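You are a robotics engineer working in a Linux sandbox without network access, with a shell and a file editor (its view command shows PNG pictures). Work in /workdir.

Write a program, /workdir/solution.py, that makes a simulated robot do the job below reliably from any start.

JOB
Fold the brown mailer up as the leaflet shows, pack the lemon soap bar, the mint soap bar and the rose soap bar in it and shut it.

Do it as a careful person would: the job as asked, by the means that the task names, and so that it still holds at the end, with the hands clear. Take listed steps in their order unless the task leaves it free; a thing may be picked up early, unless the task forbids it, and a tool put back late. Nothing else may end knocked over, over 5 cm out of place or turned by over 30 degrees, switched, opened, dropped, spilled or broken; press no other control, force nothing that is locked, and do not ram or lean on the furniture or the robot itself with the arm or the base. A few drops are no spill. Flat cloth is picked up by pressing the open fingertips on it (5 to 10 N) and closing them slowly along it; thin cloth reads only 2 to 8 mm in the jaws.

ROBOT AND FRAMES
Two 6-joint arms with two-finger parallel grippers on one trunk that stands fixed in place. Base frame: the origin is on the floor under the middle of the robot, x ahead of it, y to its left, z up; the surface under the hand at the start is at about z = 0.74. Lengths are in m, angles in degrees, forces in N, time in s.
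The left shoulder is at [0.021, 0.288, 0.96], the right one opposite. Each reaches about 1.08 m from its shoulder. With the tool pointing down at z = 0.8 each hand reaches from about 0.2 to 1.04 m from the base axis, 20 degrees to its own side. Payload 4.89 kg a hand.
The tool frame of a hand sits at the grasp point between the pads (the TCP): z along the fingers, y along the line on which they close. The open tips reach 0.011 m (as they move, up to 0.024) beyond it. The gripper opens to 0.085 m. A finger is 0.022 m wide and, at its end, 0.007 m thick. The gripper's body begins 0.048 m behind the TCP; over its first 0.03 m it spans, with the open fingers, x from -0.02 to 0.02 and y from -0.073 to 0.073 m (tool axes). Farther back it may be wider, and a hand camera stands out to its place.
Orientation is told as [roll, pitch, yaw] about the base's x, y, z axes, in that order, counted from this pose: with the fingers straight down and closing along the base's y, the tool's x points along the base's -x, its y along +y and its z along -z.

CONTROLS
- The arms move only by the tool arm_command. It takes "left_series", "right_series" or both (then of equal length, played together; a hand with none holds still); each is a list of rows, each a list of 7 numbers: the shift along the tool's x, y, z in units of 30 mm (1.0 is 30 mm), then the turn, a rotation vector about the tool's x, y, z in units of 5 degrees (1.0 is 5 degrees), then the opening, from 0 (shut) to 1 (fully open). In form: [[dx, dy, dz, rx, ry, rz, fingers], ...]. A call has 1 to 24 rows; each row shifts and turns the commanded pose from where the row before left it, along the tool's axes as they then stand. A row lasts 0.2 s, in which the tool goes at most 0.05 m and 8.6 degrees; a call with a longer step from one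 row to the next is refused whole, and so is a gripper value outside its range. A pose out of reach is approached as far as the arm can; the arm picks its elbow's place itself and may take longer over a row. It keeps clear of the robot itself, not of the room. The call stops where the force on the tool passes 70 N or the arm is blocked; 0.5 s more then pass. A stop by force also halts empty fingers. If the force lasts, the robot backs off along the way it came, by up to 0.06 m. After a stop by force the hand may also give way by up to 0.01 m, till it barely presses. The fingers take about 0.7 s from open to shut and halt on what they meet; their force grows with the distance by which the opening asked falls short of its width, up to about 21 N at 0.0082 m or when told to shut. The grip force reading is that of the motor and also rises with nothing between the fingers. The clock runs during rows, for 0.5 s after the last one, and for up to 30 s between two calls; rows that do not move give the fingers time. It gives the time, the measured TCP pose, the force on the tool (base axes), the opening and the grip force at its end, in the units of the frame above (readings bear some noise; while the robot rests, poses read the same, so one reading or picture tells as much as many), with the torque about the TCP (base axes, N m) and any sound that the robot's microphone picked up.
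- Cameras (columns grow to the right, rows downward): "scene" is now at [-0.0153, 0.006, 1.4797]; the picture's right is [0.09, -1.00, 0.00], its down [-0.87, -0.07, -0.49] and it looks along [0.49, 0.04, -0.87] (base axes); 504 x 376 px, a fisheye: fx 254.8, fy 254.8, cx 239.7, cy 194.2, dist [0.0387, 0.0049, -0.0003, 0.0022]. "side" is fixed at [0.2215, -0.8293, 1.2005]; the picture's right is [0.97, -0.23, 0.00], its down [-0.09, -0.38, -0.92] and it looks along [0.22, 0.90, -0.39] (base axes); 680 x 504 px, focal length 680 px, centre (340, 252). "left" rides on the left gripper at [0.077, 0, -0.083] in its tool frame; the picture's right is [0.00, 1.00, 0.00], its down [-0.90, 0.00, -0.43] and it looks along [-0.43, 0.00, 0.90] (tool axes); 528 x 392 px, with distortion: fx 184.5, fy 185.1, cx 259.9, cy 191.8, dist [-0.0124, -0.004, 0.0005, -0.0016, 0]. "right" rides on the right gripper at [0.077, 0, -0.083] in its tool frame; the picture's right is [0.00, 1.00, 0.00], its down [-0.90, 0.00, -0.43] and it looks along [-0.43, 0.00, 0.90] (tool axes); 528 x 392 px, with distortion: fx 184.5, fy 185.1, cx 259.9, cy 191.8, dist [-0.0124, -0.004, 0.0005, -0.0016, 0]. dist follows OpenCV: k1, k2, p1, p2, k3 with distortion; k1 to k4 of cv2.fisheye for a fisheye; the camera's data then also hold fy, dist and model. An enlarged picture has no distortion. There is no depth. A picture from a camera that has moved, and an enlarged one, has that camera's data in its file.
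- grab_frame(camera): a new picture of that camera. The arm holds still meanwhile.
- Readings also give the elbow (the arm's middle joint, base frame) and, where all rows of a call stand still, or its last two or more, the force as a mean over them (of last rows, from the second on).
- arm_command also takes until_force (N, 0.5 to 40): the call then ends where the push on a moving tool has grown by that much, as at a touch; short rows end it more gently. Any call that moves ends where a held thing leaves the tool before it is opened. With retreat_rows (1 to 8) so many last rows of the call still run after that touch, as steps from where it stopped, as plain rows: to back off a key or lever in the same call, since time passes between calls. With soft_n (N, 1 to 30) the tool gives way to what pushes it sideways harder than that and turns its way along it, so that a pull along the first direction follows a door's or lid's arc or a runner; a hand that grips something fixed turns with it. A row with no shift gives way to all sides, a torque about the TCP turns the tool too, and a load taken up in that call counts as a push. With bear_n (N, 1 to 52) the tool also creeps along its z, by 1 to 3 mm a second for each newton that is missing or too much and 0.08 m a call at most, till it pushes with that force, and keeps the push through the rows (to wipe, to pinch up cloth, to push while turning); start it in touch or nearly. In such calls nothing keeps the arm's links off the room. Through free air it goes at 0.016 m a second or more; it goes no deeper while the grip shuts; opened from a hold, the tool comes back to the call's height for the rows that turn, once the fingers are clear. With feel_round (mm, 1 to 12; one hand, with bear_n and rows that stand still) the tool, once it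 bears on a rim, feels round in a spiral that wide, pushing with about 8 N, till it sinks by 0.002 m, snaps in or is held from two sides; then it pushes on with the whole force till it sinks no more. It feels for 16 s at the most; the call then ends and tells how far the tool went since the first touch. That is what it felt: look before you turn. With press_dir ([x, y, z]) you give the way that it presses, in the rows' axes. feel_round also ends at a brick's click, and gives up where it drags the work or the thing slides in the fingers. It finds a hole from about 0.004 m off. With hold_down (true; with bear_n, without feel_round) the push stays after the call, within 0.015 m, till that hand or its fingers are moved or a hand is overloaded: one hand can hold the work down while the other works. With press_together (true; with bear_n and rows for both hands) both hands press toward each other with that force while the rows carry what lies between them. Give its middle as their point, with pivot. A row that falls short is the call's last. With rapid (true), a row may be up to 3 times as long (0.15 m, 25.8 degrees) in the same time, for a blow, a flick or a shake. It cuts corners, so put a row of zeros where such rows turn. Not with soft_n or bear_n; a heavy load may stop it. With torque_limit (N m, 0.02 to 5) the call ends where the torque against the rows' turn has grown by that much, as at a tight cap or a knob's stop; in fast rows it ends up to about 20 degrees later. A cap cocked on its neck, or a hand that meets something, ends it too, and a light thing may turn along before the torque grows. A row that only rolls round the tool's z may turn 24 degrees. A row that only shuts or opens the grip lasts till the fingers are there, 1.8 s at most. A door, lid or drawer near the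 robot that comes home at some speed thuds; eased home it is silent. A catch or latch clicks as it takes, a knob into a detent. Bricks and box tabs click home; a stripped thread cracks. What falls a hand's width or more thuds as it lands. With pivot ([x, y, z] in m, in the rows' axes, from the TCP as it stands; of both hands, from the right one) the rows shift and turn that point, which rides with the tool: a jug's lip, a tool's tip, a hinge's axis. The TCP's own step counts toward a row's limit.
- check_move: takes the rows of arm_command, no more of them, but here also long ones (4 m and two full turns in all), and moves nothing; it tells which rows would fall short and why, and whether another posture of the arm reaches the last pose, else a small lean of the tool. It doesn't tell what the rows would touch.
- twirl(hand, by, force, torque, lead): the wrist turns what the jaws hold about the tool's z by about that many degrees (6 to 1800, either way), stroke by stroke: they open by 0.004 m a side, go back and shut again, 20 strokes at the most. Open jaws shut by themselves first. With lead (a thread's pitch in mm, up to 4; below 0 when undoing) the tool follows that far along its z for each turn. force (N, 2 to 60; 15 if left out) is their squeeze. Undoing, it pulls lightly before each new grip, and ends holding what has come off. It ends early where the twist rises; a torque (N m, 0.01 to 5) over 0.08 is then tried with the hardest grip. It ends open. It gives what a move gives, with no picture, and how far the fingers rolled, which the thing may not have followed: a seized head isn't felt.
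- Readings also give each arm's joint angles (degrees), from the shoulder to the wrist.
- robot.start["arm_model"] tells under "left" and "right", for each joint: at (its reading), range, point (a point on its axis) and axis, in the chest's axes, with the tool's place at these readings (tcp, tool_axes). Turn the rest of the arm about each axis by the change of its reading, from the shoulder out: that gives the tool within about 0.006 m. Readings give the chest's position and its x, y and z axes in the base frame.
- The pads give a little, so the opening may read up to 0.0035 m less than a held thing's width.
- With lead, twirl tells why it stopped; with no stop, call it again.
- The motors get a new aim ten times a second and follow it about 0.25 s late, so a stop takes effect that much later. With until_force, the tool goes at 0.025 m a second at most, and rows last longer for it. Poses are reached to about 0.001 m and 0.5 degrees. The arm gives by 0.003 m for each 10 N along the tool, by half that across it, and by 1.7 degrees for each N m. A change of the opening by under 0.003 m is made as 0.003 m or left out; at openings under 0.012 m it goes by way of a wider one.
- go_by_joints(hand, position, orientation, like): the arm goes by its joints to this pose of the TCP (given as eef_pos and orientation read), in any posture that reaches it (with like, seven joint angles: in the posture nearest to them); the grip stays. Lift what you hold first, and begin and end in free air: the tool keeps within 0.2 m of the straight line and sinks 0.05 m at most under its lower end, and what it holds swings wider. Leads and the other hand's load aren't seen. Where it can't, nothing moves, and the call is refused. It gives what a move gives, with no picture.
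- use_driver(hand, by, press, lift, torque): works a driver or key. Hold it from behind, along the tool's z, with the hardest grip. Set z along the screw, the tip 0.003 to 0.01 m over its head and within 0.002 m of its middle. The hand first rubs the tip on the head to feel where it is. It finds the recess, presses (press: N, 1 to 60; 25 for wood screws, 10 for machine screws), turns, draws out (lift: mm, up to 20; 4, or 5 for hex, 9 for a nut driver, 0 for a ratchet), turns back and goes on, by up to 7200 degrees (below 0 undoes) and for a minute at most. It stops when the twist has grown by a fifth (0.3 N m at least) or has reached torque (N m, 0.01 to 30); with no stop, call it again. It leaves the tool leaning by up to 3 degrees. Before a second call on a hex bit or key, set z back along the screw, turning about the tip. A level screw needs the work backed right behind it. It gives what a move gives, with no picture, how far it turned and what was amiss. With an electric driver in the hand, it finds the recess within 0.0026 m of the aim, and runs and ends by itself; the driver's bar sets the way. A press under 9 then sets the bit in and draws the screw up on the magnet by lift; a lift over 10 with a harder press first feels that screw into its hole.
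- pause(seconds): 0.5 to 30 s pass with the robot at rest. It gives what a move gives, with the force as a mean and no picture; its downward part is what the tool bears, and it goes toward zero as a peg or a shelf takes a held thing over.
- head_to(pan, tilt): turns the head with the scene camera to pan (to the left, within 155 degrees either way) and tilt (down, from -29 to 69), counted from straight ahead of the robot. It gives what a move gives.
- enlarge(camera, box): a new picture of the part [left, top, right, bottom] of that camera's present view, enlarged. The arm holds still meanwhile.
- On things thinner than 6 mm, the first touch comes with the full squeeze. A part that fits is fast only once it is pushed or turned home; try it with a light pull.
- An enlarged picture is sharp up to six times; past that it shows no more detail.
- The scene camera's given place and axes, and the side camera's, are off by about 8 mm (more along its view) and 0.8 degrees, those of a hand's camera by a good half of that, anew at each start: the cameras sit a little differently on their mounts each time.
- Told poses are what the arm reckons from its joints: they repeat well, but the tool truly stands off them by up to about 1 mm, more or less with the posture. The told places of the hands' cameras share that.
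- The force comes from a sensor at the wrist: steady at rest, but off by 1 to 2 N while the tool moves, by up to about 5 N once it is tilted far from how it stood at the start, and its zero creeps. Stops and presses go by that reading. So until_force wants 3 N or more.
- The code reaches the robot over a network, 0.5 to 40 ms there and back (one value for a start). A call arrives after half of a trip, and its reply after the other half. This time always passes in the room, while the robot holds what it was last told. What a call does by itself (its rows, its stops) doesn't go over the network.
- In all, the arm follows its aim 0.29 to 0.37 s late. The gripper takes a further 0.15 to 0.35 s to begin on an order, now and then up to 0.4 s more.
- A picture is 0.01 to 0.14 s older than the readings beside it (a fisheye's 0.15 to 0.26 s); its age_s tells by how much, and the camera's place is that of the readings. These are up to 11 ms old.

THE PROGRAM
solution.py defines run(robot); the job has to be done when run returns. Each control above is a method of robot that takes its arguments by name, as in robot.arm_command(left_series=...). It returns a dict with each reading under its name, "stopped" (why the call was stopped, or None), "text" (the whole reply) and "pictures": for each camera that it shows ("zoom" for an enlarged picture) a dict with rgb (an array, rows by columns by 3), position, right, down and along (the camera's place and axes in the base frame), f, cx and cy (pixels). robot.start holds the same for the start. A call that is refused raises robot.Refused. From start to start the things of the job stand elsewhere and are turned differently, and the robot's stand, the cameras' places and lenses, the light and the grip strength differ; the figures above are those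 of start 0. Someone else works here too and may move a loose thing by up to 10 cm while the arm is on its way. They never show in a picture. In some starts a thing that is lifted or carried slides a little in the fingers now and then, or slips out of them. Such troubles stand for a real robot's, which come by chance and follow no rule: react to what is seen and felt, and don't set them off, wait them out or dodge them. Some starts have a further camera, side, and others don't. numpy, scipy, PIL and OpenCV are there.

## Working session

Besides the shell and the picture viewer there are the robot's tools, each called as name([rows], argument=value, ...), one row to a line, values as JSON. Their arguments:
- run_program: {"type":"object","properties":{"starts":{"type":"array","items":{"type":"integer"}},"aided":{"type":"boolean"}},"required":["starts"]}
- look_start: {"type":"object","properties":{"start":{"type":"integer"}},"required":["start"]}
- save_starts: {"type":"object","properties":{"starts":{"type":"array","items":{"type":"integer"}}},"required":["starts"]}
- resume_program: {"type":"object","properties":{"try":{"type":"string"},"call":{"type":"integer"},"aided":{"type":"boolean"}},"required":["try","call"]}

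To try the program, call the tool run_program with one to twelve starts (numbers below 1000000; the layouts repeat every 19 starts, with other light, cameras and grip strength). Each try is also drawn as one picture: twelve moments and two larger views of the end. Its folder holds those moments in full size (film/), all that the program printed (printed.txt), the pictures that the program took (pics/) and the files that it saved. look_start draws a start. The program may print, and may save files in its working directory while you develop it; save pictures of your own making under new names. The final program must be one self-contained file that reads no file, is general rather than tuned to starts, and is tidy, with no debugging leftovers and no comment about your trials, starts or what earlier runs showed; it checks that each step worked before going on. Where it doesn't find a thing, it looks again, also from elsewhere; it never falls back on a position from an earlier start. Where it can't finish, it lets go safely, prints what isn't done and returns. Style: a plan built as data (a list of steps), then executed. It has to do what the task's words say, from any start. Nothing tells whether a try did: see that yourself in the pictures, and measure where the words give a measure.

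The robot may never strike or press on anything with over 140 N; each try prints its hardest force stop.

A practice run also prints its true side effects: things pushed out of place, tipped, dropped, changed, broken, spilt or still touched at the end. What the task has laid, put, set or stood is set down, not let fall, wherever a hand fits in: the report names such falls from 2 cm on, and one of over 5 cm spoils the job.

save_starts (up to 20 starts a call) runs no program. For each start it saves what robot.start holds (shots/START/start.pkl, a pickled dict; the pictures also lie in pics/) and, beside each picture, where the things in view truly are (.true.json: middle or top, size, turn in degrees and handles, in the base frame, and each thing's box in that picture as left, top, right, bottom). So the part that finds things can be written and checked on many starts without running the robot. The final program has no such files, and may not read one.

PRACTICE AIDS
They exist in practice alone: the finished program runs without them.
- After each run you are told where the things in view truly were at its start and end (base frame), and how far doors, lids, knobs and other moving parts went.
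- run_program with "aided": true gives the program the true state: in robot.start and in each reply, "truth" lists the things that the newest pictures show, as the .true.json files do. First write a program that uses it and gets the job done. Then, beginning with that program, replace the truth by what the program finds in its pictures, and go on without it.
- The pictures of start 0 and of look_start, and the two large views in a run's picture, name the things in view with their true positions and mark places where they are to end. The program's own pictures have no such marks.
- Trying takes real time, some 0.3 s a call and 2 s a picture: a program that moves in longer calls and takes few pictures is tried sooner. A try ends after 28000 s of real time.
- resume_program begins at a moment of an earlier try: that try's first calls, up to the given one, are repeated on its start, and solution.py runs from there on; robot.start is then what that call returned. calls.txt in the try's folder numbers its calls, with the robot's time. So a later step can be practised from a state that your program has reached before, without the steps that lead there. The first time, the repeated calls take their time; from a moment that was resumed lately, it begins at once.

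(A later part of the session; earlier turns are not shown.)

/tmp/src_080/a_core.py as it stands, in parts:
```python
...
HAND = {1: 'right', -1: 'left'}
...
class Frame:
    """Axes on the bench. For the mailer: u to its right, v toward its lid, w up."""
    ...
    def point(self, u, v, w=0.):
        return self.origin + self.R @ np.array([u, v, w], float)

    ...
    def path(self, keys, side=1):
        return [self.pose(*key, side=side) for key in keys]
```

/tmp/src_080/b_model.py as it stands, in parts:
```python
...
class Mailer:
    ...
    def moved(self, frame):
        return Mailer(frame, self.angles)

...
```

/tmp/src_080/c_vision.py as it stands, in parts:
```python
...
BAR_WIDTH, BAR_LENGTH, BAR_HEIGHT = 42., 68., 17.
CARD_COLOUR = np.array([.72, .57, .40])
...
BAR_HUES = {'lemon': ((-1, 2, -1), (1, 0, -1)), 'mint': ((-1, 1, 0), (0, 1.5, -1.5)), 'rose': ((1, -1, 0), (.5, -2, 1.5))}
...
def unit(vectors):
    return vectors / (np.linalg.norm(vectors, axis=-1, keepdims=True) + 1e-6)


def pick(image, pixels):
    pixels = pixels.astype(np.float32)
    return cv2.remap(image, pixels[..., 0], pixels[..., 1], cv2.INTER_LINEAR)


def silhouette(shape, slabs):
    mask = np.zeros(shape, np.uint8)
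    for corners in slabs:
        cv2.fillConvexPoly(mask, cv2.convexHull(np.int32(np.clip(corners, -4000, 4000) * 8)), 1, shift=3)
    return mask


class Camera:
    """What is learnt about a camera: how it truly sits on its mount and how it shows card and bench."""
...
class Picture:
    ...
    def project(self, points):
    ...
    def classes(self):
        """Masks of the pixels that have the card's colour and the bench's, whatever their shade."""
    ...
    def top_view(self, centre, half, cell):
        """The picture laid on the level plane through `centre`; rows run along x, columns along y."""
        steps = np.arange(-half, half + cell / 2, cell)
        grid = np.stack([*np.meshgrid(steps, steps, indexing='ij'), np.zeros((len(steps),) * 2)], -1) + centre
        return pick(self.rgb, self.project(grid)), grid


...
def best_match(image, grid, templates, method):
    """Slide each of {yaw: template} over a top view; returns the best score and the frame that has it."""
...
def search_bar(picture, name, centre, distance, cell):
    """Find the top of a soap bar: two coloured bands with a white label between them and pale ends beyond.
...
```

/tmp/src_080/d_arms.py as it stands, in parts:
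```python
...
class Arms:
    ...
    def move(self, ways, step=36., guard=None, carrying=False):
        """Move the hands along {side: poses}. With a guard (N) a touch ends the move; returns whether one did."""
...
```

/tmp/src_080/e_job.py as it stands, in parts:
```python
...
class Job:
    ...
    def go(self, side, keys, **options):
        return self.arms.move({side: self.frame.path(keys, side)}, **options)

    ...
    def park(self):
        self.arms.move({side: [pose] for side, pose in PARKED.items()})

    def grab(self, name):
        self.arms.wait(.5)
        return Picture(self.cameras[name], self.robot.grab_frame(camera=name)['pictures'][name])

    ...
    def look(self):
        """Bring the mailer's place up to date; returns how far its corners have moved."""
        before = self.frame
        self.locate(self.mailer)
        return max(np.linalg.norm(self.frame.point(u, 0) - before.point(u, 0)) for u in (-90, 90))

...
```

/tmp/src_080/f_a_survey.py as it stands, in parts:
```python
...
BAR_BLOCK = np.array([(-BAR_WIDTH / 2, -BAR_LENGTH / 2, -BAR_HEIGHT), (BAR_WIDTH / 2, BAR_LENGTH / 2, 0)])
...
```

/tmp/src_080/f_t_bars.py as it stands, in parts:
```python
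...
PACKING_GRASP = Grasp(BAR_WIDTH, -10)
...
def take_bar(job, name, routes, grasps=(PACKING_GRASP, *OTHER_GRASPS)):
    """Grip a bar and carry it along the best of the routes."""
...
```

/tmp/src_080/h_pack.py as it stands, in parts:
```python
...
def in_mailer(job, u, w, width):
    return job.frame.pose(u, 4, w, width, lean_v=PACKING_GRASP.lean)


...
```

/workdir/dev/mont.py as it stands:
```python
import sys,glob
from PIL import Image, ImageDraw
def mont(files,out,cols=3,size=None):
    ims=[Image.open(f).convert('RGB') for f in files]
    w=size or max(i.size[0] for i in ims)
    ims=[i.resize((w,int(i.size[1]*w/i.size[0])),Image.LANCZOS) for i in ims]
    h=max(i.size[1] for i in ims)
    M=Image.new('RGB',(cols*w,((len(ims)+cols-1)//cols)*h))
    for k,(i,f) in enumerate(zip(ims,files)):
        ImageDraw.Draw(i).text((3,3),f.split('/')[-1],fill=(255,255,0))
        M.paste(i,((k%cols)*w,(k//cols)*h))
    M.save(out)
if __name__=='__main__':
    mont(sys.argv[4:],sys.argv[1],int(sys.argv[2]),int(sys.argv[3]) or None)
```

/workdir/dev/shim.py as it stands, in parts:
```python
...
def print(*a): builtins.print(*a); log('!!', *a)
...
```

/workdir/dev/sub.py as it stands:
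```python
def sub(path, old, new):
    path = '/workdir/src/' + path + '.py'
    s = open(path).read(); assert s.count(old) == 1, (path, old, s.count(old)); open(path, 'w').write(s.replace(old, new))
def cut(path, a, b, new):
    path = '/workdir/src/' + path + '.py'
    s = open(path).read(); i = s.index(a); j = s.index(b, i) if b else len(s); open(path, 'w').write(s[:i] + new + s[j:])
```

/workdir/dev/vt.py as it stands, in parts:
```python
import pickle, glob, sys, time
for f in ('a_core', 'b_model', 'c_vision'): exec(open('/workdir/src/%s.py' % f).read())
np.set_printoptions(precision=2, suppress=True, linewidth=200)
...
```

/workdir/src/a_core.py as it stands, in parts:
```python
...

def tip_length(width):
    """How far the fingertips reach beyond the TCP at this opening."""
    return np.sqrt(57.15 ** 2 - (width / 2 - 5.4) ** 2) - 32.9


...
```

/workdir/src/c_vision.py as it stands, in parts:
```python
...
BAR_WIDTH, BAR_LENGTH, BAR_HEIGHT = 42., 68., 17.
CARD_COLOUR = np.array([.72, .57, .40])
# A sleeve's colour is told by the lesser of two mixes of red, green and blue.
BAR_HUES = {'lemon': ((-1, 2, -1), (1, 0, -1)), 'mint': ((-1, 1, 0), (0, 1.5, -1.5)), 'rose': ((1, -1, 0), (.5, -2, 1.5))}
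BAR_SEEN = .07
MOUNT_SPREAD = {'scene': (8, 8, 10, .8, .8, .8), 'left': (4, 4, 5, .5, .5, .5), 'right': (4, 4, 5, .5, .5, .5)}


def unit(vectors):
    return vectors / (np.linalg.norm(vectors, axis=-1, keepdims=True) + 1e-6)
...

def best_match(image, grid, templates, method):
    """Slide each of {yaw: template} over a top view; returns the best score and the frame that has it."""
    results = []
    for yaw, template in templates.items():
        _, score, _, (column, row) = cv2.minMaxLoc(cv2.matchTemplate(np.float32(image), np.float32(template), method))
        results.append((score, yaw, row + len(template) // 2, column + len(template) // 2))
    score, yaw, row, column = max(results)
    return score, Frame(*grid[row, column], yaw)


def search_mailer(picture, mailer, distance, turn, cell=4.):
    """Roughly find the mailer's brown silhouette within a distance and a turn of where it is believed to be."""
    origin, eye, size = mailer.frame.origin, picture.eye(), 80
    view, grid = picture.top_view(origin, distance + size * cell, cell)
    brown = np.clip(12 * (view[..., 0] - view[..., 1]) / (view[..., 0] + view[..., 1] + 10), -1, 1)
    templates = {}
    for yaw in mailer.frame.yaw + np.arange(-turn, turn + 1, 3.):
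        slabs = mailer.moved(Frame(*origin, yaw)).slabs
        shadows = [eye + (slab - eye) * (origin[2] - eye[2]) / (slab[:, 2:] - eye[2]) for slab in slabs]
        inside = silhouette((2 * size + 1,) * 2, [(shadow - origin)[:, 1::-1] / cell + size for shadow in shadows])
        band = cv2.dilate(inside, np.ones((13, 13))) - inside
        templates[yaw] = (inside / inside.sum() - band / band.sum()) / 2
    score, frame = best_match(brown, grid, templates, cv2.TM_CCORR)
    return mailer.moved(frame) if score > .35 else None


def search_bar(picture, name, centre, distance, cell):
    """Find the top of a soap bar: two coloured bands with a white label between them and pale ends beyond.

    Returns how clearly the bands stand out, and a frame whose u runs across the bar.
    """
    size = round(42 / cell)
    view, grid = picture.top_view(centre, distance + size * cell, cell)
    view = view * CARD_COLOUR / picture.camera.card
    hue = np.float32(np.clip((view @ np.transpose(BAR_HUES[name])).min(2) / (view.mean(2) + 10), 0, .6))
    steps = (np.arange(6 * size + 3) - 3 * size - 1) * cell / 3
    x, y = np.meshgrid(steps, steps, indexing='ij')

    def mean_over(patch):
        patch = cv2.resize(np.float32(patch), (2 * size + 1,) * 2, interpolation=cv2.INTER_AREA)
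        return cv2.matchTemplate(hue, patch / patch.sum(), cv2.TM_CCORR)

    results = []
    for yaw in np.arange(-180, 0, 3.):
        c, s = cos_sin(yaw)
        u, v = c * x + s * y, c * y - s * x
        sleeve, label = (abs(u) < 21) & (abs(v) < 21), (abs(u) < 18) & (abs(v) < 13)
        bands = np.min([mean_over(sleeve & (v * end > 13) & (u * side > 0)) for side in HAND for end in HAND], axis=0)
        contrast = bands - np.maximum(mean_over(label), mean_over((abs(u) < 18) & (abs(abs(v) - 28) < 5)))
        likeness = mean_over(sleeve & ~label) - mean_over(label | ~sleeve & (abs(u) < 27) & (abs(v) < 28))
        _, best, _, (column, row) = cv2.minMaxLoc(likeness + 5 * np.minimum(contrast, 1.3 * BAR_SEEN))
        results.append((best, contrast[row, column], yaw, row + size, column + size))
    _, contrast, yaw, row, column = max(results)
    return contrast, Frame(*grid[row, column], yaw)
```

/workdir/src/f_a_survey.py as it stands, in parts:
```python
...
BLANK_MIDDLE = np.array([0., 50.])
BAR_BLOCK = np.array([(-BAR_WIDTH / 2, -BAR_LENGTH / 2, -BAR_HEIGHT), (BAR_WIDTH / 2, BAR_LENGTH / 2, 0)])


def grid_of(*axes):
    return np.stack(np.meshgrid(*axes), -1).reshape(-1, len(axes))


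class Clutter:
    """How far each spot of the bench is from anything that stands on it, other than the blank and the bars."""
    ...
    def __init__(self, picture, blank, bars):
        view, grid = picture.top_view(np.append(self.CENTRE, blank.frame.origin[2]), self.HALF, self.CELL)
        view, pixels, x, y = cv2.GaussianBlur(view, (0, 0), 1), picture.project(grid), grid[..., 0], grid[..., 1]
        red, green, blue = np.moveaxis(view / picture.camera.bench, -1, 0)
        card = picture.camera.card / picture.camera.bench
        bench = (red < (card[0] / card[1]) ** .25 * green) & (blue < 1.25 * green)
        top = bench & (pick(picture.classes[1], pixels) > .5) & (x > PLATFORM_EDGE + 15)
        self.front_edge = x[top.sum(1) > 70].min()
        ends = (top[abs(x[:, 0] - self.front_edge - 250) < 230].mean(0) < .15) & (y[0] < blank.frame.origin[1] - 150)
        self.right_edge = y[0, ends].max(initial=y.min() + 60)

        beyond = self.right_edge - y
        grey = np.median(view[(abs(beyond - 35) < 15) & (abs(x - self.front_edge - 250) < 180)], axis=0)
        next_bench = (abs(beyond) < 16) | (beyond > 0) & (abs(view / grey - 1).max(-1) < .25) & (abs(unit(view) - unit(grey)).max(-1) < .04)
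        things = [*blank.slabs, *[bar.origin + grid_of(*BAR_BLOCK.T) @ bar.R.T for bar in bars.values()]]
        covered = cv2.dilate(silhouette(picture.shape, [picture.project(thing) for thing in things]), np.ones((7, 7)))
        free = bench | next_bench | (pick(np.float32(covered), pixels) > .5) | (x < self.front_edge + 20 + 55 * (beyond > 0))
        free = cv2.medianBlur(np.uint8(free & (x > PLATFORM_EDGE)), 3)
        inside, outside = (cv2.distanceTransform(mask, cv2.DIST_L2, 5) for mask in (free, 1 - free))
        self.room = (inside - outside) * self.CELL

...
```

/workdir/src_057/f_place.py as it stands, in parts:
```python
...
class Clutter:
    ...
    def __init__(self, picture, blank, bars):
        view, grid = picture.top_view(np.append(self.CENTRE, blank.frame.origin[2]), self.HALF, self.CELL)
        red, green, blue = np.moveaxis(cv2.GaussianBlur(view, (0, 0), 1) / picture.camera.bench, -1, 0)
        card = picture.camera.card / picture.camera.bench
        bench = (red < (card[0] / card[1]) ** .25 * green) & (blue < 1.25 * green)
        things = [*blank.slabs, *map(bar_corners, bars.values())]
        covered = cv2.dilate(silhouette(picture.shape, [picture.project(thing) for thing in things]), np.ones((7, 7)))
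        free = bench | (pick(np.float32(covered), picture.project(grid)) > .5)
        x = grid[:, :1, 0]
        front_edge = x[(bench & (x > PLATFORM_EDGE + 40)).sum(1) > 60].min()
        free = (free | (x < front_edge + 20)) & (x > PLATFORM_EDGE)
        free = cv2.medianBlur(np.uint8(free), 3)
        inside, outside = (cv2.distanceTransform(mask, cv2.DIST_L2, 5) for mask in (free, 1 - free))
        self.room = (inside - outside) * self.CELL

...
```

```bash
cd /workdir && cat > /tmp/x_drop.py <<'E'
DROPS = {'lemon': -102, 'mint': 84, 'rose': 112}
def before(job):
    for name, u in DROPS.items():
        carry = take_bar(job, name, partial(routes_to_mailer, job), [PACKING_GRASP])
        side = carry.side
        job.arms.move({side: [in_mailer(job, u, 86, 34)]}, carrying=True)
        job.arms.move({side: [in_mailer(job, u, 86, 56)] * 4 + [in_mailer(job, u, 130, 56)]})
        job.grab(HAND[side])
        log(name, [t for t in job.arms.reply['truth'] if t['name'] == name + ' soap bar'], [t for t in G['rep']['truth'] if t['name'] == name + ' soap bar'])
        job.go(side, [(200, -30, 200, 0)])
        job.park()
    job.look()
E
dev/build resume=runs/078_start98/s12.pkl extra=/tmp/x_drop.py last=12
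```

```text
resume at call 225
```

resume_program(try="078_start98", call=225, aided=true)

```text
start 98: the program ran to its end; ended at 544 s after 42 calls; force stops 0; side effects: parcel lemon was dropped, not set down; parcel mint was dropped, not set down; parcel rose was dropped, not set down; lemon soap bar was let fall 7 cm into its place; mint soap bar was let fall 6 cm into its place; rose soap bar was let fall 7 cm into its place; picture: runs/081_start98/film.png
truly, at the start (base frame, m): brown mailer middle [0.451, -0.13, 0.741], turned -90.0 degrees; lemon soap bar middle [0.67, 0.091, 0.748], turned -22.0 degrees; brown mailer inside top [0.455, -0.13, 0.743], turned -90.0 degrees; mint soap bar middle [0.567, -0.361, 0.748], turned -87.0 degrees; rose soap bar middle [0.735, -0.271, 0.748], turned 158.0 degrees; filter housing middle [0.575, -0.453, 0.789], turned -90.0 degrees; filter housing middle [0.485, -0.453, 0.789], turned -90.0 degrees; carbon cartridge middle [0.5, -0.535, 0.783], turned -90.0 degrees; mineral cartridge middle [0.58, -0.535, 0.783], turned -90.0 degrees; filter housing middle [0.665, -0.453, 0.789], turned -90.0 degrees; silt cartridge middle [0.66, -0.535, 0.783], turned -90.0 degrees; red ringed valve middle [0.55, 0.28, 0.774], turned -90.0 degrees; blue button middle [0.62, 0.28, 0.747], turned -90.0 degrees; brown mailer left lid wing middle [0.614, -0.024, 0.741], turned to 0.0 degrees (shut 90.0, open 0.0); brown mailer right inner wall middle [0.452, -0.324, 0.741], turned to -0.0 degrees (shut 90.0, open 0.0); brown mailer left back ear middle [0.532, -0.017, 0.741], turned to 0.0 degrees (shut 90.0, open 0.0)
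truly, at the end (base frame, m): brown mailer middle [0.446, -0.096, 0.741], turned -85.0 degrees; lemon soap bar middle [0.434, 0.034, 0.748], turned 96.0 degrees; brown mailer inside top [0.45, -0.095, 0.743], turned -85.0 degrees; mint soap bar middle [0.454, -0.14, 0.751], turned 95.0 degrees; rose soap bar middle [0.461, -0.235, 0.748], turned -84.0 degrees; brown mailer right lid wing middle [0.508, -0.196, 0.854], turned to 0.2 degrees (shut 90.0, open 0.0); brown mailer right wall top middle [0.454, -0.186, 0.804], turned to 92.9 degrees (shut 90.0, open 0.0); valve collar middle [0.455, 0.385, 0.754], turned -90.0 degrees; filter housing middle [0.485, -0.453, 0.789], turned -90.0 degrees; spout ring middle [0.467, 0.305, 0.746], turned -90.0 degrees; brown mailer right front ear middle [0.426, -0.188, 0.771], turned to 89.5 degrees (shut 90.0, open 0.0); brown mailer right outer wall middle [0.454, -0.189, 0.773], turned to 89.6 degrees (shut 90.0, open 0.0); brown mailer right inner wall middle [0.454, -0.182, 0.774], turned to 86.4 degrees (shut 90.0, open 0.0); brown mailer tuck flap middle [0.499, -0.091, 0.932], turned to -1.4 degrees (shut 90.0, open 0.0); blue ringed valve middle [0.55, 0.338, 0.774], turned -90.0 degrees; brown mailer right back ear middle [0.483, -0.183, 0.772], turned to 89.5 degrees (shut 90.0, open 0.0)
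truly, parts that move: brown mailer left lid wing turns from 90 (shut) to 0 (open) degrees: 0 at the start, 0 to 0.6 on the way, 0.5 at the end; brown mailer right inner wall turns from 90 (shut) to 0 (open) degrees: -0 at the start, -0 to 140.5 on the way, 86.4 at the end; brown mailer left back ear turns from 90 (shut) to 0 (open) degrees: 0 at the start, -26.2 to 160 on the way, 89.5 at the end; brown mailer right wall top turns from 90 (shut) to 0 (open) degrees: -0 at the start, -0 to 94.6 on the way, 92.9 at the end; brown mailer right outer wall turns from 90 (shut) to 0 (open) degrees: -0 at the start, -0 to 90.5 on the way, 89.6 at the end; brown mailer right front ear turns from 90 (shut) to 0 (open) degrees: -0 at the start, -50 to 151.9 on the way, 89.5 at the end; brown mailer right back ear turns from 90 (shut) to 0 (open) degrees: 0 at the start, -26.2 to 158.3 on the way, 89.5 at the end; brown mailer back wall turns from 90 (shut) to 0 (open) degrees: -0 at the start, -0 to 147.2 on the way, 89.4 at the end
```

```bash
cd /workdir && grep -E '^(lemon|mint|rose) ' runs/081_start98/log.txt | cut -c1-420; ls runs/081_start98/pics | grep png; python3 - <<'E'
import glob,sys
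sys.path.insert(0,'dev')
from mont import mont
fs=sorted(glob.glob('runs/081_start98/pics/*.png'))
mont([f for f in fs if 'scene' not in f][1::2][:3]+fs[-1:],'/tmp/m.png',2,600)
E
```

```text
lemon [{'name': 'lemon soap bar', 'centre': [0.434, 0.034, 0.748], 'size': [0.042, 0.068, 0.017], 'yaw': 96.0, 'tilt': 180, 'foot_top_z': [0.74, 0.757]}] [{'name': 'lemon soap bar', 'centre': [0.434, 0.034, 0.748], 'size': [0.042, 0.068, 0.017], 'yaw': 96.0, 'tilt': 180, 'foot_top_z': [0.74, 0.757]}]
mint [{'name': 'mint soap bar', 'centre': [0.454, -0.14, 0.751], 'size': [0.042, 0.068, 0.017], 'yaw': 95.0, 'tilt': 180, 'foot_top_z': [0.743, 0.76]}] [{'name': 'mint soap bar', 'centre': [0.454, -0.14, 0.751], 'size': [0.042, 0.068, 0.017], 'yaw': 95.0, 'tilt': 180, 'foot_top_z': [0.743, 0.76]}]
rose [{'name': 'rose soap bar', 'centre': [0.461, -0.235, 0.748], 'size': [0.042, 0.068, 0.017], 'yaw': -84.0, 'tilt': 180, 'foot_top_z': [0.74, 0.757]}] [{'name': 'rose soap bar', 'centre': [0.461, -0.235, 0.748], 'size': [0.042, 0.068, 0.017], 'yaw': -84.0, 'tilt': 180, 'foot_top_z': [0.74, 0.757]}]
265_zoom.png
267_scene.png
270_left.png
278_left.png
284_right.png
292_right.png
297_right.png
306_right.png
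309_zoom.png
```

View /tmp/m.png

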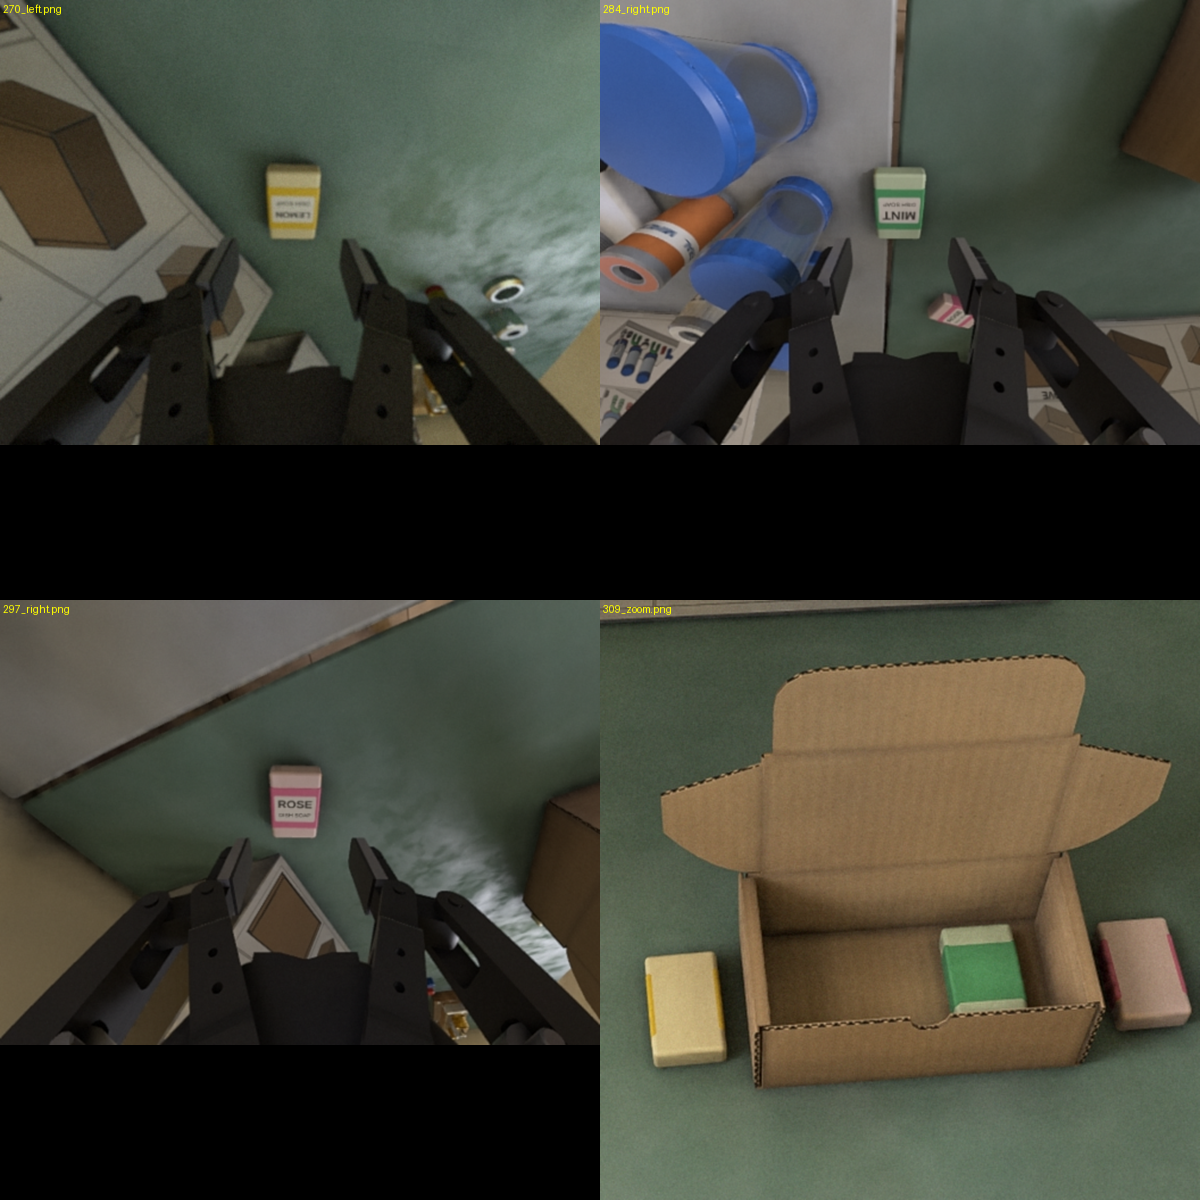

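```bash
cd /workdir && cat dev/reg.py | head -40; ls runs/*/v*.pkl | wc -l; ls -d runs/0[67]*/v*.pkl | cut -d/ -f2 | cut -c1-3 | uniq -c | tr '\n' ' '; df -h /workdir | tail -1
```

```text
"""regression of locate/confirm on stored pictures"""
import pickle, glob, sys, re
for f in sorted(glob.glob('/workdir/src/*.py')): exec(open(f).read())
src = open('/workdir/dev/shim.py').read(); exec(src[src.index('PIV ='):src.index('_seen, G')]); exec(src[src.index('def off('):src.index('def angles(')])
if len(sys.argv) > 2 and sys.argv[1].endswith('.py'): exec(open(sys.argv.pop(1)).read())
PLAN = build_plan()
def load(f):
    p = pickle.load(open(f, 'rb')); cam = Camera(p['camera']); vars(cam).update(p['cams'][p['camera']]); return Picture(cam, p), p
def loc(pic, M):
    return fit([pic], M, [n for n, s in zip(PANELS, M.slabs) if s[:, 2].max() > M.frame.origin[2] + 70])
for d in sys.argv[1:]:
    fits = {int(m) for m in re.findall(r'  fit (\d+) ', open(d + '/log.txt').read())}
    V = [(int(f[-7:-4]), *load(f)) for f in sorted(glob.glob(d + '/v*.pkl'))]; shares, errs, ok, bad, prev = [], [], [], [], None
    for i, step in enumerate(PLAN):
        vs = [(n, pic, p) for n, pic, p in V if p['tag'] == step.name]; zs = [x for x in vs if x[0] in fits]
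        if not zs or i < 1: continue
        done = bool(step.creases) and (i == 18 or any(p['tag'] == PLAN[i + 1].name for _, _, p in V))
        for n, pic, p in ([zs[0]] if i > 1 else []) + ([zs[-1]] if done else []):
            M = Mailer(Frame(*p['mailer'][:4]), p['mailer'][4]); last = n == zs[-1][0] and done
            F, share = loc(pic, M.folded(step.creases) if last else M); shares.append((round(share, 2), i, n)); T = true_frame(p)
            if T: errs.append(np.abs(off(F.frame, T)))
            if last:
                name = next(iter(step.creases)); views = [x[1] for x in vs if x[0] > n and x[2]['camera'] != 'scene']
                a = gauge([pic] + views, F.folded({name: step.creases[name]}), name)
                if a != step.creases[name]: ok.append('%d:%d' % (i, a - step.creases[name]))
                if prev:
                    F2, sh = loc(prev[0], prev[1].folded(step.creases)); a = gauge([prev[0]], F2.folded({name: step.creases[name]}), name)
                    if abs(a - step.creases[name]) <= 20 and sh > WELL_SEEN: bad.append('%d(%.2f)' % (i, sh))
        prev = (zs[-1][1], F.moved(F.frame).folded(M.folded(step.creases or {}).angles)) if i > 1 and done else None
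    print(d[5:], 'low', sorted(shares)[:3], 'mean %.2f' % np.mean([s[0] for s in shares]), 'err', np.round(np.max(errs, 0), 1), 'gauge off', ok, 'undone missed', bad)
3369
      1 060       3 061     355 063       1 064     649 065     478 067       7 068     232 069      37 070     489 071       6 072       7 073       4 074       4 075      31 076      25 077     487 078     114 079 /dev/vda        252G  5.8G   76G   8% /
```

```bash
cd /workdir && cat > dev/lib.py <<'E'
import pickle, glob, sys, re
for f in sorted(glob.glob('/workdir/src/*.py')): exec(open(f).read())
np.set_printoptions(precision=3, suppress=True, linewidth=200)
def load(f):
    p = pickle.load(open(f, 'rb')); cam = Camera(p['camera']); vars(cam).update(p['cams'][p['camera']]); return Picture(cam, p), p
def truth(p, name):
    T = [t for t in p.get('truth') or [] if t['name'] == name + ' soap bar']
    return T[0] if T else None
E
cat > /tmp/col.py <<'E'
exec(open('/workdir/dev/lib.py').read())
R = {n: [] for n in BAR_HUES}; B = []
for f in sorted(glob.glob('runs/07[18]_*/v*.pkl') + glob.glob('runs/06[57]_*/v*.pkl')):
    pic, p = load(f)
    if p['camera'] == 'scene' or not p['tag'].startswith('pack') or pic.camera.card is None: continue
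    name = p['tag'].split()[2]; t = truth(p, name)
    if not t: continue
    c = np.array(t['centre']) * 1000; F = Frame(c[0], c[1], c[2] + 8.5, t['yaw'])
    get = lambda pts: np.median(pick(pic.rgb, pic.project(np.array([[F.point(*q) for q in pts]])))[0], axis=0) * CARD_COLOUR / pic.camera.card
    pale = get([(u, v) for u in (-10, 0, 10) for v in (-28, 28)]); sl = get([(u, v) for u in (-10, 0, 10) for v in (-17, 17)])
    R[name].append([*unit(pale), *unit(sl), c[2] > 750]); B.append(unit(pic.camera.bench * CARD_COLOUR / pic.camera.card))
for n, r in R.items():
    r = np.array(r)
    for k in (0, 1):
        q = r[r[:, 6] == k]; print(n, k, len(q), q.mean(0)[:6], q.std(0)[:6])
print('bench', np.mean(B, 0), np.std(B, 0), 'card', unit(CARD_COLOUR))
E
python3 /tmp/col.py
```

```text
lemon 0 42 [0.691 0.599 0.404 0.776 0.607 0.159] [0.017 0.003 0.028 0.019 0.012 0.058]
lemon 1 33 [0.721 0.593 0.358 0.802 0.587 0.107] [0.01  0.003 0.019 0.008 0.007 0.027]
mint 0 40 [0.633 0.624 0.458 0.481 0.753 0.446] [0.008 0.003 0.014 0.027 0.024 0.017]
mint 1 33 [0.634 0.621 0.46  0.463 0.764 0.448] [0.008 0.002 0.012 0.012 0.008 0.01 ]
rose 0 38 [0.686 0.557 0.468 0.805 0.404 0.434] [0.011 0.003 0.014 0.013 0.015 0.015]
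rose 1 33 [0.688 0.552 0.471 0.809 0.392 0.437] [0.009 0.002 0.012 0.009 0.008 0.011]
bench [0.579 0.636 0.511] [0.007 0.003 0.006] card [0.719 0.569 0.399]
```

```bash
cd /workdir && python3 - <<'E'
import sys; sys.path.insert(0,'dev')
from sub import *
cut('c_vision', 'def best_match(', 'def search_bar(', '''def search_silhouette(picture, likeness, slabs_at, guess, distance, turn, cell, size):
    """Find a thing by its silhouette within a distance and a turn of a guessed frame, on a top view with these cells.

    `likeness` rates colours from 0 to 1. Returns how far the thing stands out from its surroundings, and its frame.
    """
    origin, eye, results = guess.origin, picture.eye(), []
    view, grid = picture.top_view(origin, distance + size * cell, cell)
    image = np.float32(likeness(view))
    for yaw in guess.yaw + np.arange(-turn, turn + 1, 3.):
        shadows = [eye + (slab - eye) * (origin[2] - eye[2]) / (slab[:, 2:] - eye[2]) for slab in slabs_at(Frame(*origin, yaw))]
        inside = silhouette((2 * size + 1,) * 2, [(shadow - origin)[:, 1::-1] / cell + size for shadow in shadows])
        band = cv2.dilate(inside, np.ones((13, 13))) - inside
        template = np.float32(inside / inside.sum() - band / band.sum())
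        _, score, _, (column, row) = cv2.minMaxLoc(cv2.matchTemplate(image, template, cv2.TM_CCORR))
        results.append((score, yaw, row + size, column + size))
    score, yaw, row, column = max(results)
    return score, Frame(*grid[row, column], yaw)


def search_mailer(picture, mailer, distance, turn):
    """Roughly find the brown mailer within a distance and a turn of where it is believed to be."""
    def brown(view):
        return np.clip(.5 + 6 * (view[..., 0] - view[..., 1]) / (view[..., 0] + view[..., 1] + 10), 0, 1)

    score, frame = search_silhouette(picture, brown, lambda frame: mailer.moved(frame).slabs, mailer.frame, distance, turn, 4., 80)
    return mailer.moved(frame) if score > .35 else None


def bar_corners(bar):
    return bar.origin + grid_of(*BAR_BLOCK.T) @ bar.R.T


def search_upturned_bar(picture, name, centre, distance, cell):
    """Find a bar by its colours alone, as its underside has no label."""
    def nearest_to_its_colours(view):
        colours = unit(cv2.GaussianBlur(view, (0, 0), 1.5 / cell) * CARD_COLOUR / picture.camera.card)
        others = [CARD_COLOUR, picture.camera.bench * CARD_COLOUR / picture.camera.card, (1, 1, 1)]
        others += [colour for other in BAR_COLOURS.keys() - {name} for colour in BAR_COLOURS[other]]
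        return np.argmax(colours @ unit(np.array([*BAR_COLOURS[name], *others])).T, axis=-1) < 2

    return search_silhouette(picture, nearest_to_its_colours, lambda bar: [bar_corners(bar)], Frame(*centre, -90),
                             distance, 90, cell, round(64 / cell))


''')
sub('c_vision', """BAR_SEEN = .07
""", """BAR_SEEN = .07
# The colours of the soap and of its sleeve.
BAR_COLOURS = {'lemon': ((.70, .60, .39), (.79, .60, .14)), 'mint': ((.63, .62, .46), (.47, .76, .45)),
               'rose': ((.69, .55, .47), (.81, .40, .43))}
""")
sub('c_vision', """CARD_COLOUR = np.array""", """BAR_BLOCK = np.array([(-BAR_WIDTH / 2, -BAR_LENGTH / 2, -BAR_HEIGHT), (BAR_WIDTH / 2, BAR_LENGTH / 2, 0)])
CARD_COLOUR = np.array""")
sub('f_a_survey', """BAR_BLOCK = np.array([(-BAR_WIDTH / 2, -BAR_LENGTH / 2, -BAR_HEIGHT), (BAR_WIDTH / 2, BAR_LENGTH / 2, 0)])


def grid_of(*axes):
    return np.stack(np.meshgrid(*axes), -1).reshape(-1, len(axes))
""", "")
sub('f_a_survey', "*[bar.origin + grid_of(*BAR_BLOCK.T) @ bar.R.T for bar in bars.values()]]", "*map(bar_corners, bars.values())]")
sub('a_core', """def tip_length(width):""", """def grid_of(*axes):
    return np.stack(np.meshgrid(*axes), -1).reshape(-1, len(axes))


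def tip_length(width):""")
E
cat > /tmp/und.py <<'E'
exec(open('/workdir/dev/lib.py').read())
import time
pos, neg = [], []
for f in sorted(sum([glob.glob(a + '/v*.pkl') for a in sys.argv[1:]], [])):
    pic, p = load(f)
    if p['camera'] == 'scene' or pic.camera.card is None or not (p['tag'].startswith(('pack', 'make')) or p['tag'] == ''): continue
    # centre: where the camera looks
    z = 757.; e = pic.position; a = pic.axes[2]; c = e + a * (z - e[2]) / a[2]
    for name in BAR_HUES:
        t = truth(p, name); s, F = search_upturned_bar(pic, name, c, 110, 1.)
        d = np.linalg.norm(F.origin[:2] - np.array(t['centre'][:2]) * 1000) if t else 999
        near = t and abs(np.array(t['centre'][:2]) * 1000 - c[:2]).max() < 70
        if near: pos.append((round(s, 2), round(d, 1), round((F.yaw - t['yaw'] + 90) % 180 - 90), name, t.get('tilt', 0), t['centre'][2], f[5:]))
        elif d > 40: neg.append((round(s, 2), name, f[5:]))
pos.sort(); neg.sort(reverse=True)
print(len(pos), len(neg)); print(*pos[:14], sep='\n'); print('upturned', *[p for p in pos if p[4]], sep='\n'); print(*neg[:8], sep='\n')
print('median', np.median([p[0] for p in pos]), 'err', np.percentile([p[1] for p in pos], [50, 90, 100]), np.percentile([abs(p[2]) for p in pos], [50, 90, 100]))
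E
time python3 /tmp/und.py runs/081* runs/078*
```

```text
84 93
(0.42, np.float64(5.6), 5, 'lemon', 0, 0.748, '078_start81/v224.pkl')
(0.43, np.float64(3.6), 2, 'lemon', 0, 0.748, '078_start113/v306.pkl')
(0.44, np.float64(6.9), 4, 'lemon', 0, 0.751, '078_start108/v309.pkl')
(0.45, np.float64(12.7), -5, 'lemon', 0, 0.751, '078_start108/v291.pkl')
(0.47, np.float64(5.5), -4, 'mint', 0, 0.751, '078_start108/v309.pkl')
(0.47, np.float64(28.4), -87, 'lemon', 0, 0.751, '078_start81/v272.pkl')
(0.47, np.float64(59.2), 10, 'lemon', 0, 0.751, '078_start108/v326.pkl')
(0.49, np.float64(1.3), 0, 'mint', 0, 0.748, '078_start113/v325.pkl')
(0.49, np.float64(15.2), -39, 'mint', 0, 0.748, '078_start97/v252.pkl')
(0.5, np.float64(5.1), -1, 'mint', 0, 0.751, '078_start100/v290.pkl')
(0.5, np.float64(5.7), -4, 'mint', 0, 0.751, '078_start96/v273.pkl')
(0.5, np.float64(18.2), 14, 'lemon', 0, 0.751, '078_start97/v247.pkl')
(0.5, np.float64(50.1), 3, 'lemon', 0, 0.751, '078_start81/v255.pkl')
(0.51, np.float64(2.5), 1, 'mint', 0, 0.751, '078_start110/v314.pkl')
upturned
(0.63, np.float64(1.5), -3, 'lemon', 180, 0.748, '081_start98/v238.pkl')
(0.77, np.float64(1.4), 0, 'rose', 180, 0.748, '081_start98/v264.pkl')
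(0.79, np.float64(5.0), 1, 'mint', 180, 0.751, '081_start98/v264.pkl')
(0.81, np.float64(2.8), 1, 'mint', 180, 0.751, '081_start98/v251.pkl')
(0.64, 'mint', '078_start96/v225.pkl')
(0.62, 'mint', '081_start98/v230.pkl')
(0.62, 'mint', '078_start98/v228.pkl')
(0.6, 'mint', '078_start108/v314.pkl')
(0.6, 'lemon', '078_start108/v314.pkl')
(0.59, 'mint', '078_start81/v224.pkl')
(0.58, 'mint', '078_start97/v233.pkl')
(0.56, 'rose', '078_start108/v278.pkl')
median 0.575 err [  4.5  53.5 153.6] [ 2.  19.8 87. ]
real	0m15.083s
user	0m14.338s
sys	0m0.608s
```

```bash
cd /workdir && cat > /tmp/und2.py <<'E'
exec(open('/workdir/dev/lib.py').read())
from PIL import Image
rows = []
for f, name in [('081_start98/v238.pkl', 'lemon'), ('081_start98/v264.pkl', 'rose'), ('081_start98/v251.pkl', 'mint'), ('078_start96/v225.pkl', 'mint'), ('078_start108/v314.pkl', 'lemon'), ('078_start108/v278.pkl', 'rose')]:
    pic, p = load('runs/' + f); z = 757.; e = pic.position; a = pic.axes[2]; c = e + a * (z - e[2]) / a[2]
    view, grid = pic.top_view(c, 174, 1.4)
    colours = unit(cv2.GaussianBlur(view, (0, 0), 1.1) * CARD_COLOUR / pic.camera.card)
    protos = [CARD_COLOUR, pic.camera.bench * CARD_COLOUR / pic.camera.card, (1, 1, 1)] + [c for n in BAR_COLOURS for c in BAR_COLOURS[n]]
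    k = np.argmax(colours @ unit(np.array(protos)).T, -1)
    pal = np.array([(120, 80, 40), (0, 60, 0), (90, 90, 90), (255, 255, 150), (255, 200, 0), (170, 255, 200), (0, 220, 0), (255, 190, 200), (255, 0, 120)])
    rows.append(np.vstack([np.clip(view * 1.3, 0, 255), pal[k]]))
Image.fromarray(np.uint8(np.hstack(rows))).save('/tmp/m.png')
E
python3 /tmp/und2.py
```

```text
(no output)
```

View /tmp/m.png

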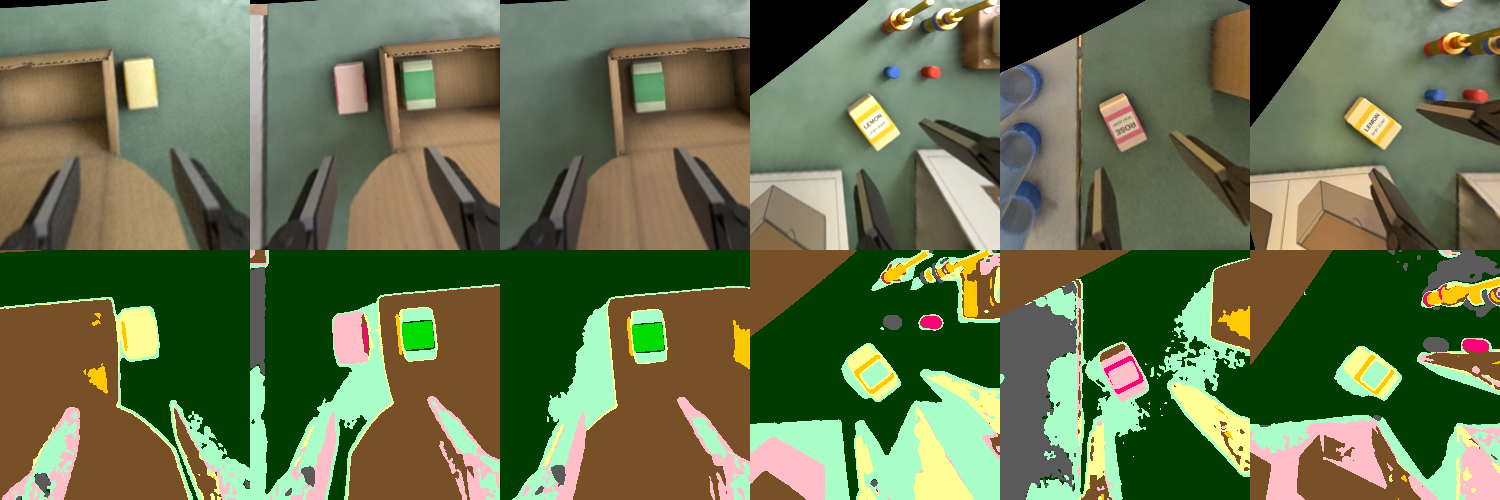

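```bash
cd /workdir && python3 - <<'E'
import sys; sys.path.insert(0,'dev')
from sub import *
cut('c_vision', '    def nearest_to_its_colours(view):', '    return search_silhouette(picture, nearest', '''    def has_its_colours(view):
        view, bench = (colours * CARD_COLOUR / picture.camera.card for colours in (view, picture.camera.bench))
        others = [colour for other in BAR_COLOURS.keys() - {name} for colour in BAR_COLOURS[other]]
        nearest = np.argmax(cv2.GaussianBlur(view, (0, 0), 1 / cell) @ unit(np.array([*BAR_COLOURS[name], bench, CARD_COLOUR, *others])).T, -1)
        bright = view.mean(2) > 1.3 * np.median(picture.rgb[picture.classes[1] > 0].reshape(-1, 3) @ (CARD_COLOUR / picture.camera.card / 3))
        return (nearest == 0) & bright | (nearest == 1)

''')
sub('c_vision', 'picture, nearest_to_its_colours,', 'picture, has_its_colours,')
E
sed -i 's/print(\*pos\[:14\], sep=.\\n.); //' /tmp/und.py; time python3 /tmp/und.py runs/081* runs/078*
```

```text
84 92
upturned
(0.37, np.float64(3.4), 3, 'rose', 180, 0.748, '081_start98/v264.pkl')
(0.64, np.float64(4.4), 1, 'mint', 180, 0.751, '081_start98/v264.pkl')
(0.65, np.float64(4.4), 1, 'mint', 180, 0.751, '081_start98/v251.pkl')
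(0.74, np.float64(1.9), 3, 'lemon', 180, 0.748, '081_start98/v238.pkl')
(0.64, 'mint', '078_start96/v225.pkl')
(0.61, 'mint', '078_start108/v086.pkl')
(0.56, 'rose', '078_start110/v284.pkl')
(0.56, 'lemon', '078_start96/v273.pkl')
(0.56, 'lemon', '078_start96/v256.pkl')
(0.54, 'mint', '078_start113/v343.pkl')
(0.54, 'mint', '078_start108/v314.pkl')
(0.49, 'mint', '078_start96/v261.pkl')
median 0.58 err [ 5.8  55.42 67.2 ] [ 3.  83.1 90. ]
real	0m16.973s
user	0m17.124s
sys	0m0.419s
```

```bash
cd /workdir && python3 - <<'E'
import sys; sys.path.insert(0,'dev')
from sub import *
cut('c_vision', 'def search_silhouette(', 'def search_bar(', '''def search_mailer(picture, mailer, distance, turn, cell=4.):
    """Roughly find the mailer's brown silhouette within a distance and a turn of where it is believed to be."""
    origin, eye, size, results = mailer.frame.origin, picture.eye(), 80, []
    view, grid = picture.top_view(origin, distance + size * cell, cell)
    brown = np.float32(np.clip(12 * (view[..., 0] - view[..., 1]) / (view[..., 0] + view[..., 1] + 10), -1, 1))
    for yaw in mailer.frame.yaw + np.arange(-turn, turn + 1, 3.):
        slabs = mailer.moved(Frame(*origin, yaw)).slabs
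        shadows = [eye + (slab - eye) * (origin[2] - eye[2]) / (slab[:, 2:] - eye[2]) for slab in slabs]
        inside = silhouette((2 * size + 1,) * 2, [(shadow - origin)[:, 1::-1] / cell + size for shadow in shadows])
        band = cv2.dilate(inside, np.ones((13, 13))) - inside
        template = np.float32(inside / inside.sum() - band / band.sum()) / 2
        _, score, _, (column, row) = cv2.minMaxLoc(cv2.matchTemplate(brown, template, cv2.TM_CCORR))
        results.append((score, yaw, row + size, column + size))
    score, yaw, row, column = max(results)
    return mailer.moved(Frame(*grid[row, column], yaw)) if score > .35 else None


def search_upturned_bar(picture, name, centre, distance):
    """Find a bar by its colours and its outline alone, as its underside has no label."""
    view, grid = picture.top_view(centre - [0, 0, BAR_HEIGHT / 2], distance + 45, 1.)
    view, bench = (colours * CARD_COLOUR / picture.camera.card for colours in (cv2.GaussianBlur(view, (0, 0), 1), picture.camera.bench))
    others = [colour for other in BAR_COLOURS.keys() - {name} for colour in BAR_COLOURS[other]]
    nearest = np.argmax(view @ unit(np.array([*BAR_COLOURS[name], bench, CARD_COLOUR, *others])).T, axis=-1)
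    brightness = view.mean(2)
    soap = (nearest == 0) & (brightness > 1.1 * np.percentile(brightness[brightness > 0], 25))
    patches = cv2.morphologyEx(cv2.medianBlur(np.uint8(soap | (nearest == 1)), 7), cv2.MORPH_OPEN, np.ones((11, 11)))
    for outline in cv2.findContours(patches, cv2.RETR_EXTERNAL, cv2.CHAIN_APPROX_SIMPLE)[0]:
        (column, row), sizes, angle = cv2.minAreaRect(outline)
        if (abs(np.sort(sizes) - (BAR_WIDTH + 3, BAR_LENGTH + 2)) < 9).all() and cv2.contourArea(outline) > .82 * np.prod(sizes):
            return Frame(*grid[round(row), round(column), :2], centre[2], (90 * (sizes[0] < sizes[1]) - angle) % 180 - 180)


''')
sub('f_a_survey', "*map(bar_corners, bars.values())]", "*[bar.origin + grid_of(*BAR_BLOCK.T) @ bar.R.T for bar in bars.values()]]")
E
cat > /tmp/und.py <<'E'
exec(open('/workdir/dev/lib.py').read())
pos, neg, n = [], [], 0
for f in sorted(sum([glob.glob(a + '/v*.pkl') for a in sys.argv[1:]], [])):
    pic, p = load(f)
    if pic.camera.card is None or not (p['tag'].startswith(('pack', 'make')) or p['tag'] == ''): continue
    z = 757.; e = pic.position; a = pic.axes[2]; c = e + a * (z - e[2]) / a[2]
    for name in BAR_HUES:
        t = truth(p, name); F = search_upturned_bar(pic, name, c, 200); n += 1
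        d = np.linalg.norm(F.origin[:2] - np.array(t['centre'][:2]) * 1000) if t and F else 999
        if t and t.get('tilt'): pos.append((name, t['tilt'], t['centre'][2], p['camera'], f[5:], F and (round(float(d), 1), round((F.yaw - t['yaw'] + 90) % 180 - 90))))
        elif F and d > 15:
            o = [m for m in BAR_HUES if truth(p, m) and np.linalg.norm(F.origin[:2] - np.array(truth(p, m)['centre'][:2]) * 1000) < 15]
            neg.append((name, f[5:], p['camera'], F.origin[:2].round(), o))
print(n); print(*pos, sep='\n'); print(len(neg), 'false'); print(*neg[:25], sep='\n')
E
time python3 /tmp/und.py runs/081* runs/078* runs/071* runs/067*
```

```text
1335
('lemon', 1, 0.826, 'scene', '067_start41/v228.pkl', None)
('lemon', 1, 0.999, 'scene', '067_start67/v225.pkl', None)
('lemon', 1, 1.002, 'scene', '078_start96/v230.pkl', None)
('lemon', 180, 0.748, 'left', '081_start98/v238.pkl', (2.5, 1))
('lemon', 180, 0.748, 'right', '081_start98/v243.pkl', None)
('lemon', 180, 0.748, 'right', '081_start98/v251.pkl', None)
('mint', 180, 0.751, 'right', '081_start98/v251.pkl', (6.4, 1))
('lemon', 180, 0.748, 'right', '081_start98/v256.pkl', None)
('mint', 180, 0.751, 'right', '081_start98/v256.pkl', None)
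('lemon', 180, 0.748, 'right', '081_start98/v264.pkl', None)
('mint', 180, 0.751, 'right', '081_start98/v264.pkl', (7.0, 0))
('rose', 180, 0.748, 'right', '081_start98/v264.pkl', (3.7, -1))
('lemon', 180, 0.748, 'scene', '081_start98/v267.pkl', (2.2, 0))
('mint', 180, 0.751, 'scene', '081_start98/v267.pkl', None)
('rose', 180, 0.748, 'scene', '081_start98/v267.pkl', None)
2 false
('mint', '067_start53/v276.pkl', 'right', array([ 287., -382.]), [])
('lemon', '071_start91/v246.pkl', 'left', array([477., 507.]), [])
real	0m43.070s
user	0m33.983s
sys	0m8.163s
```

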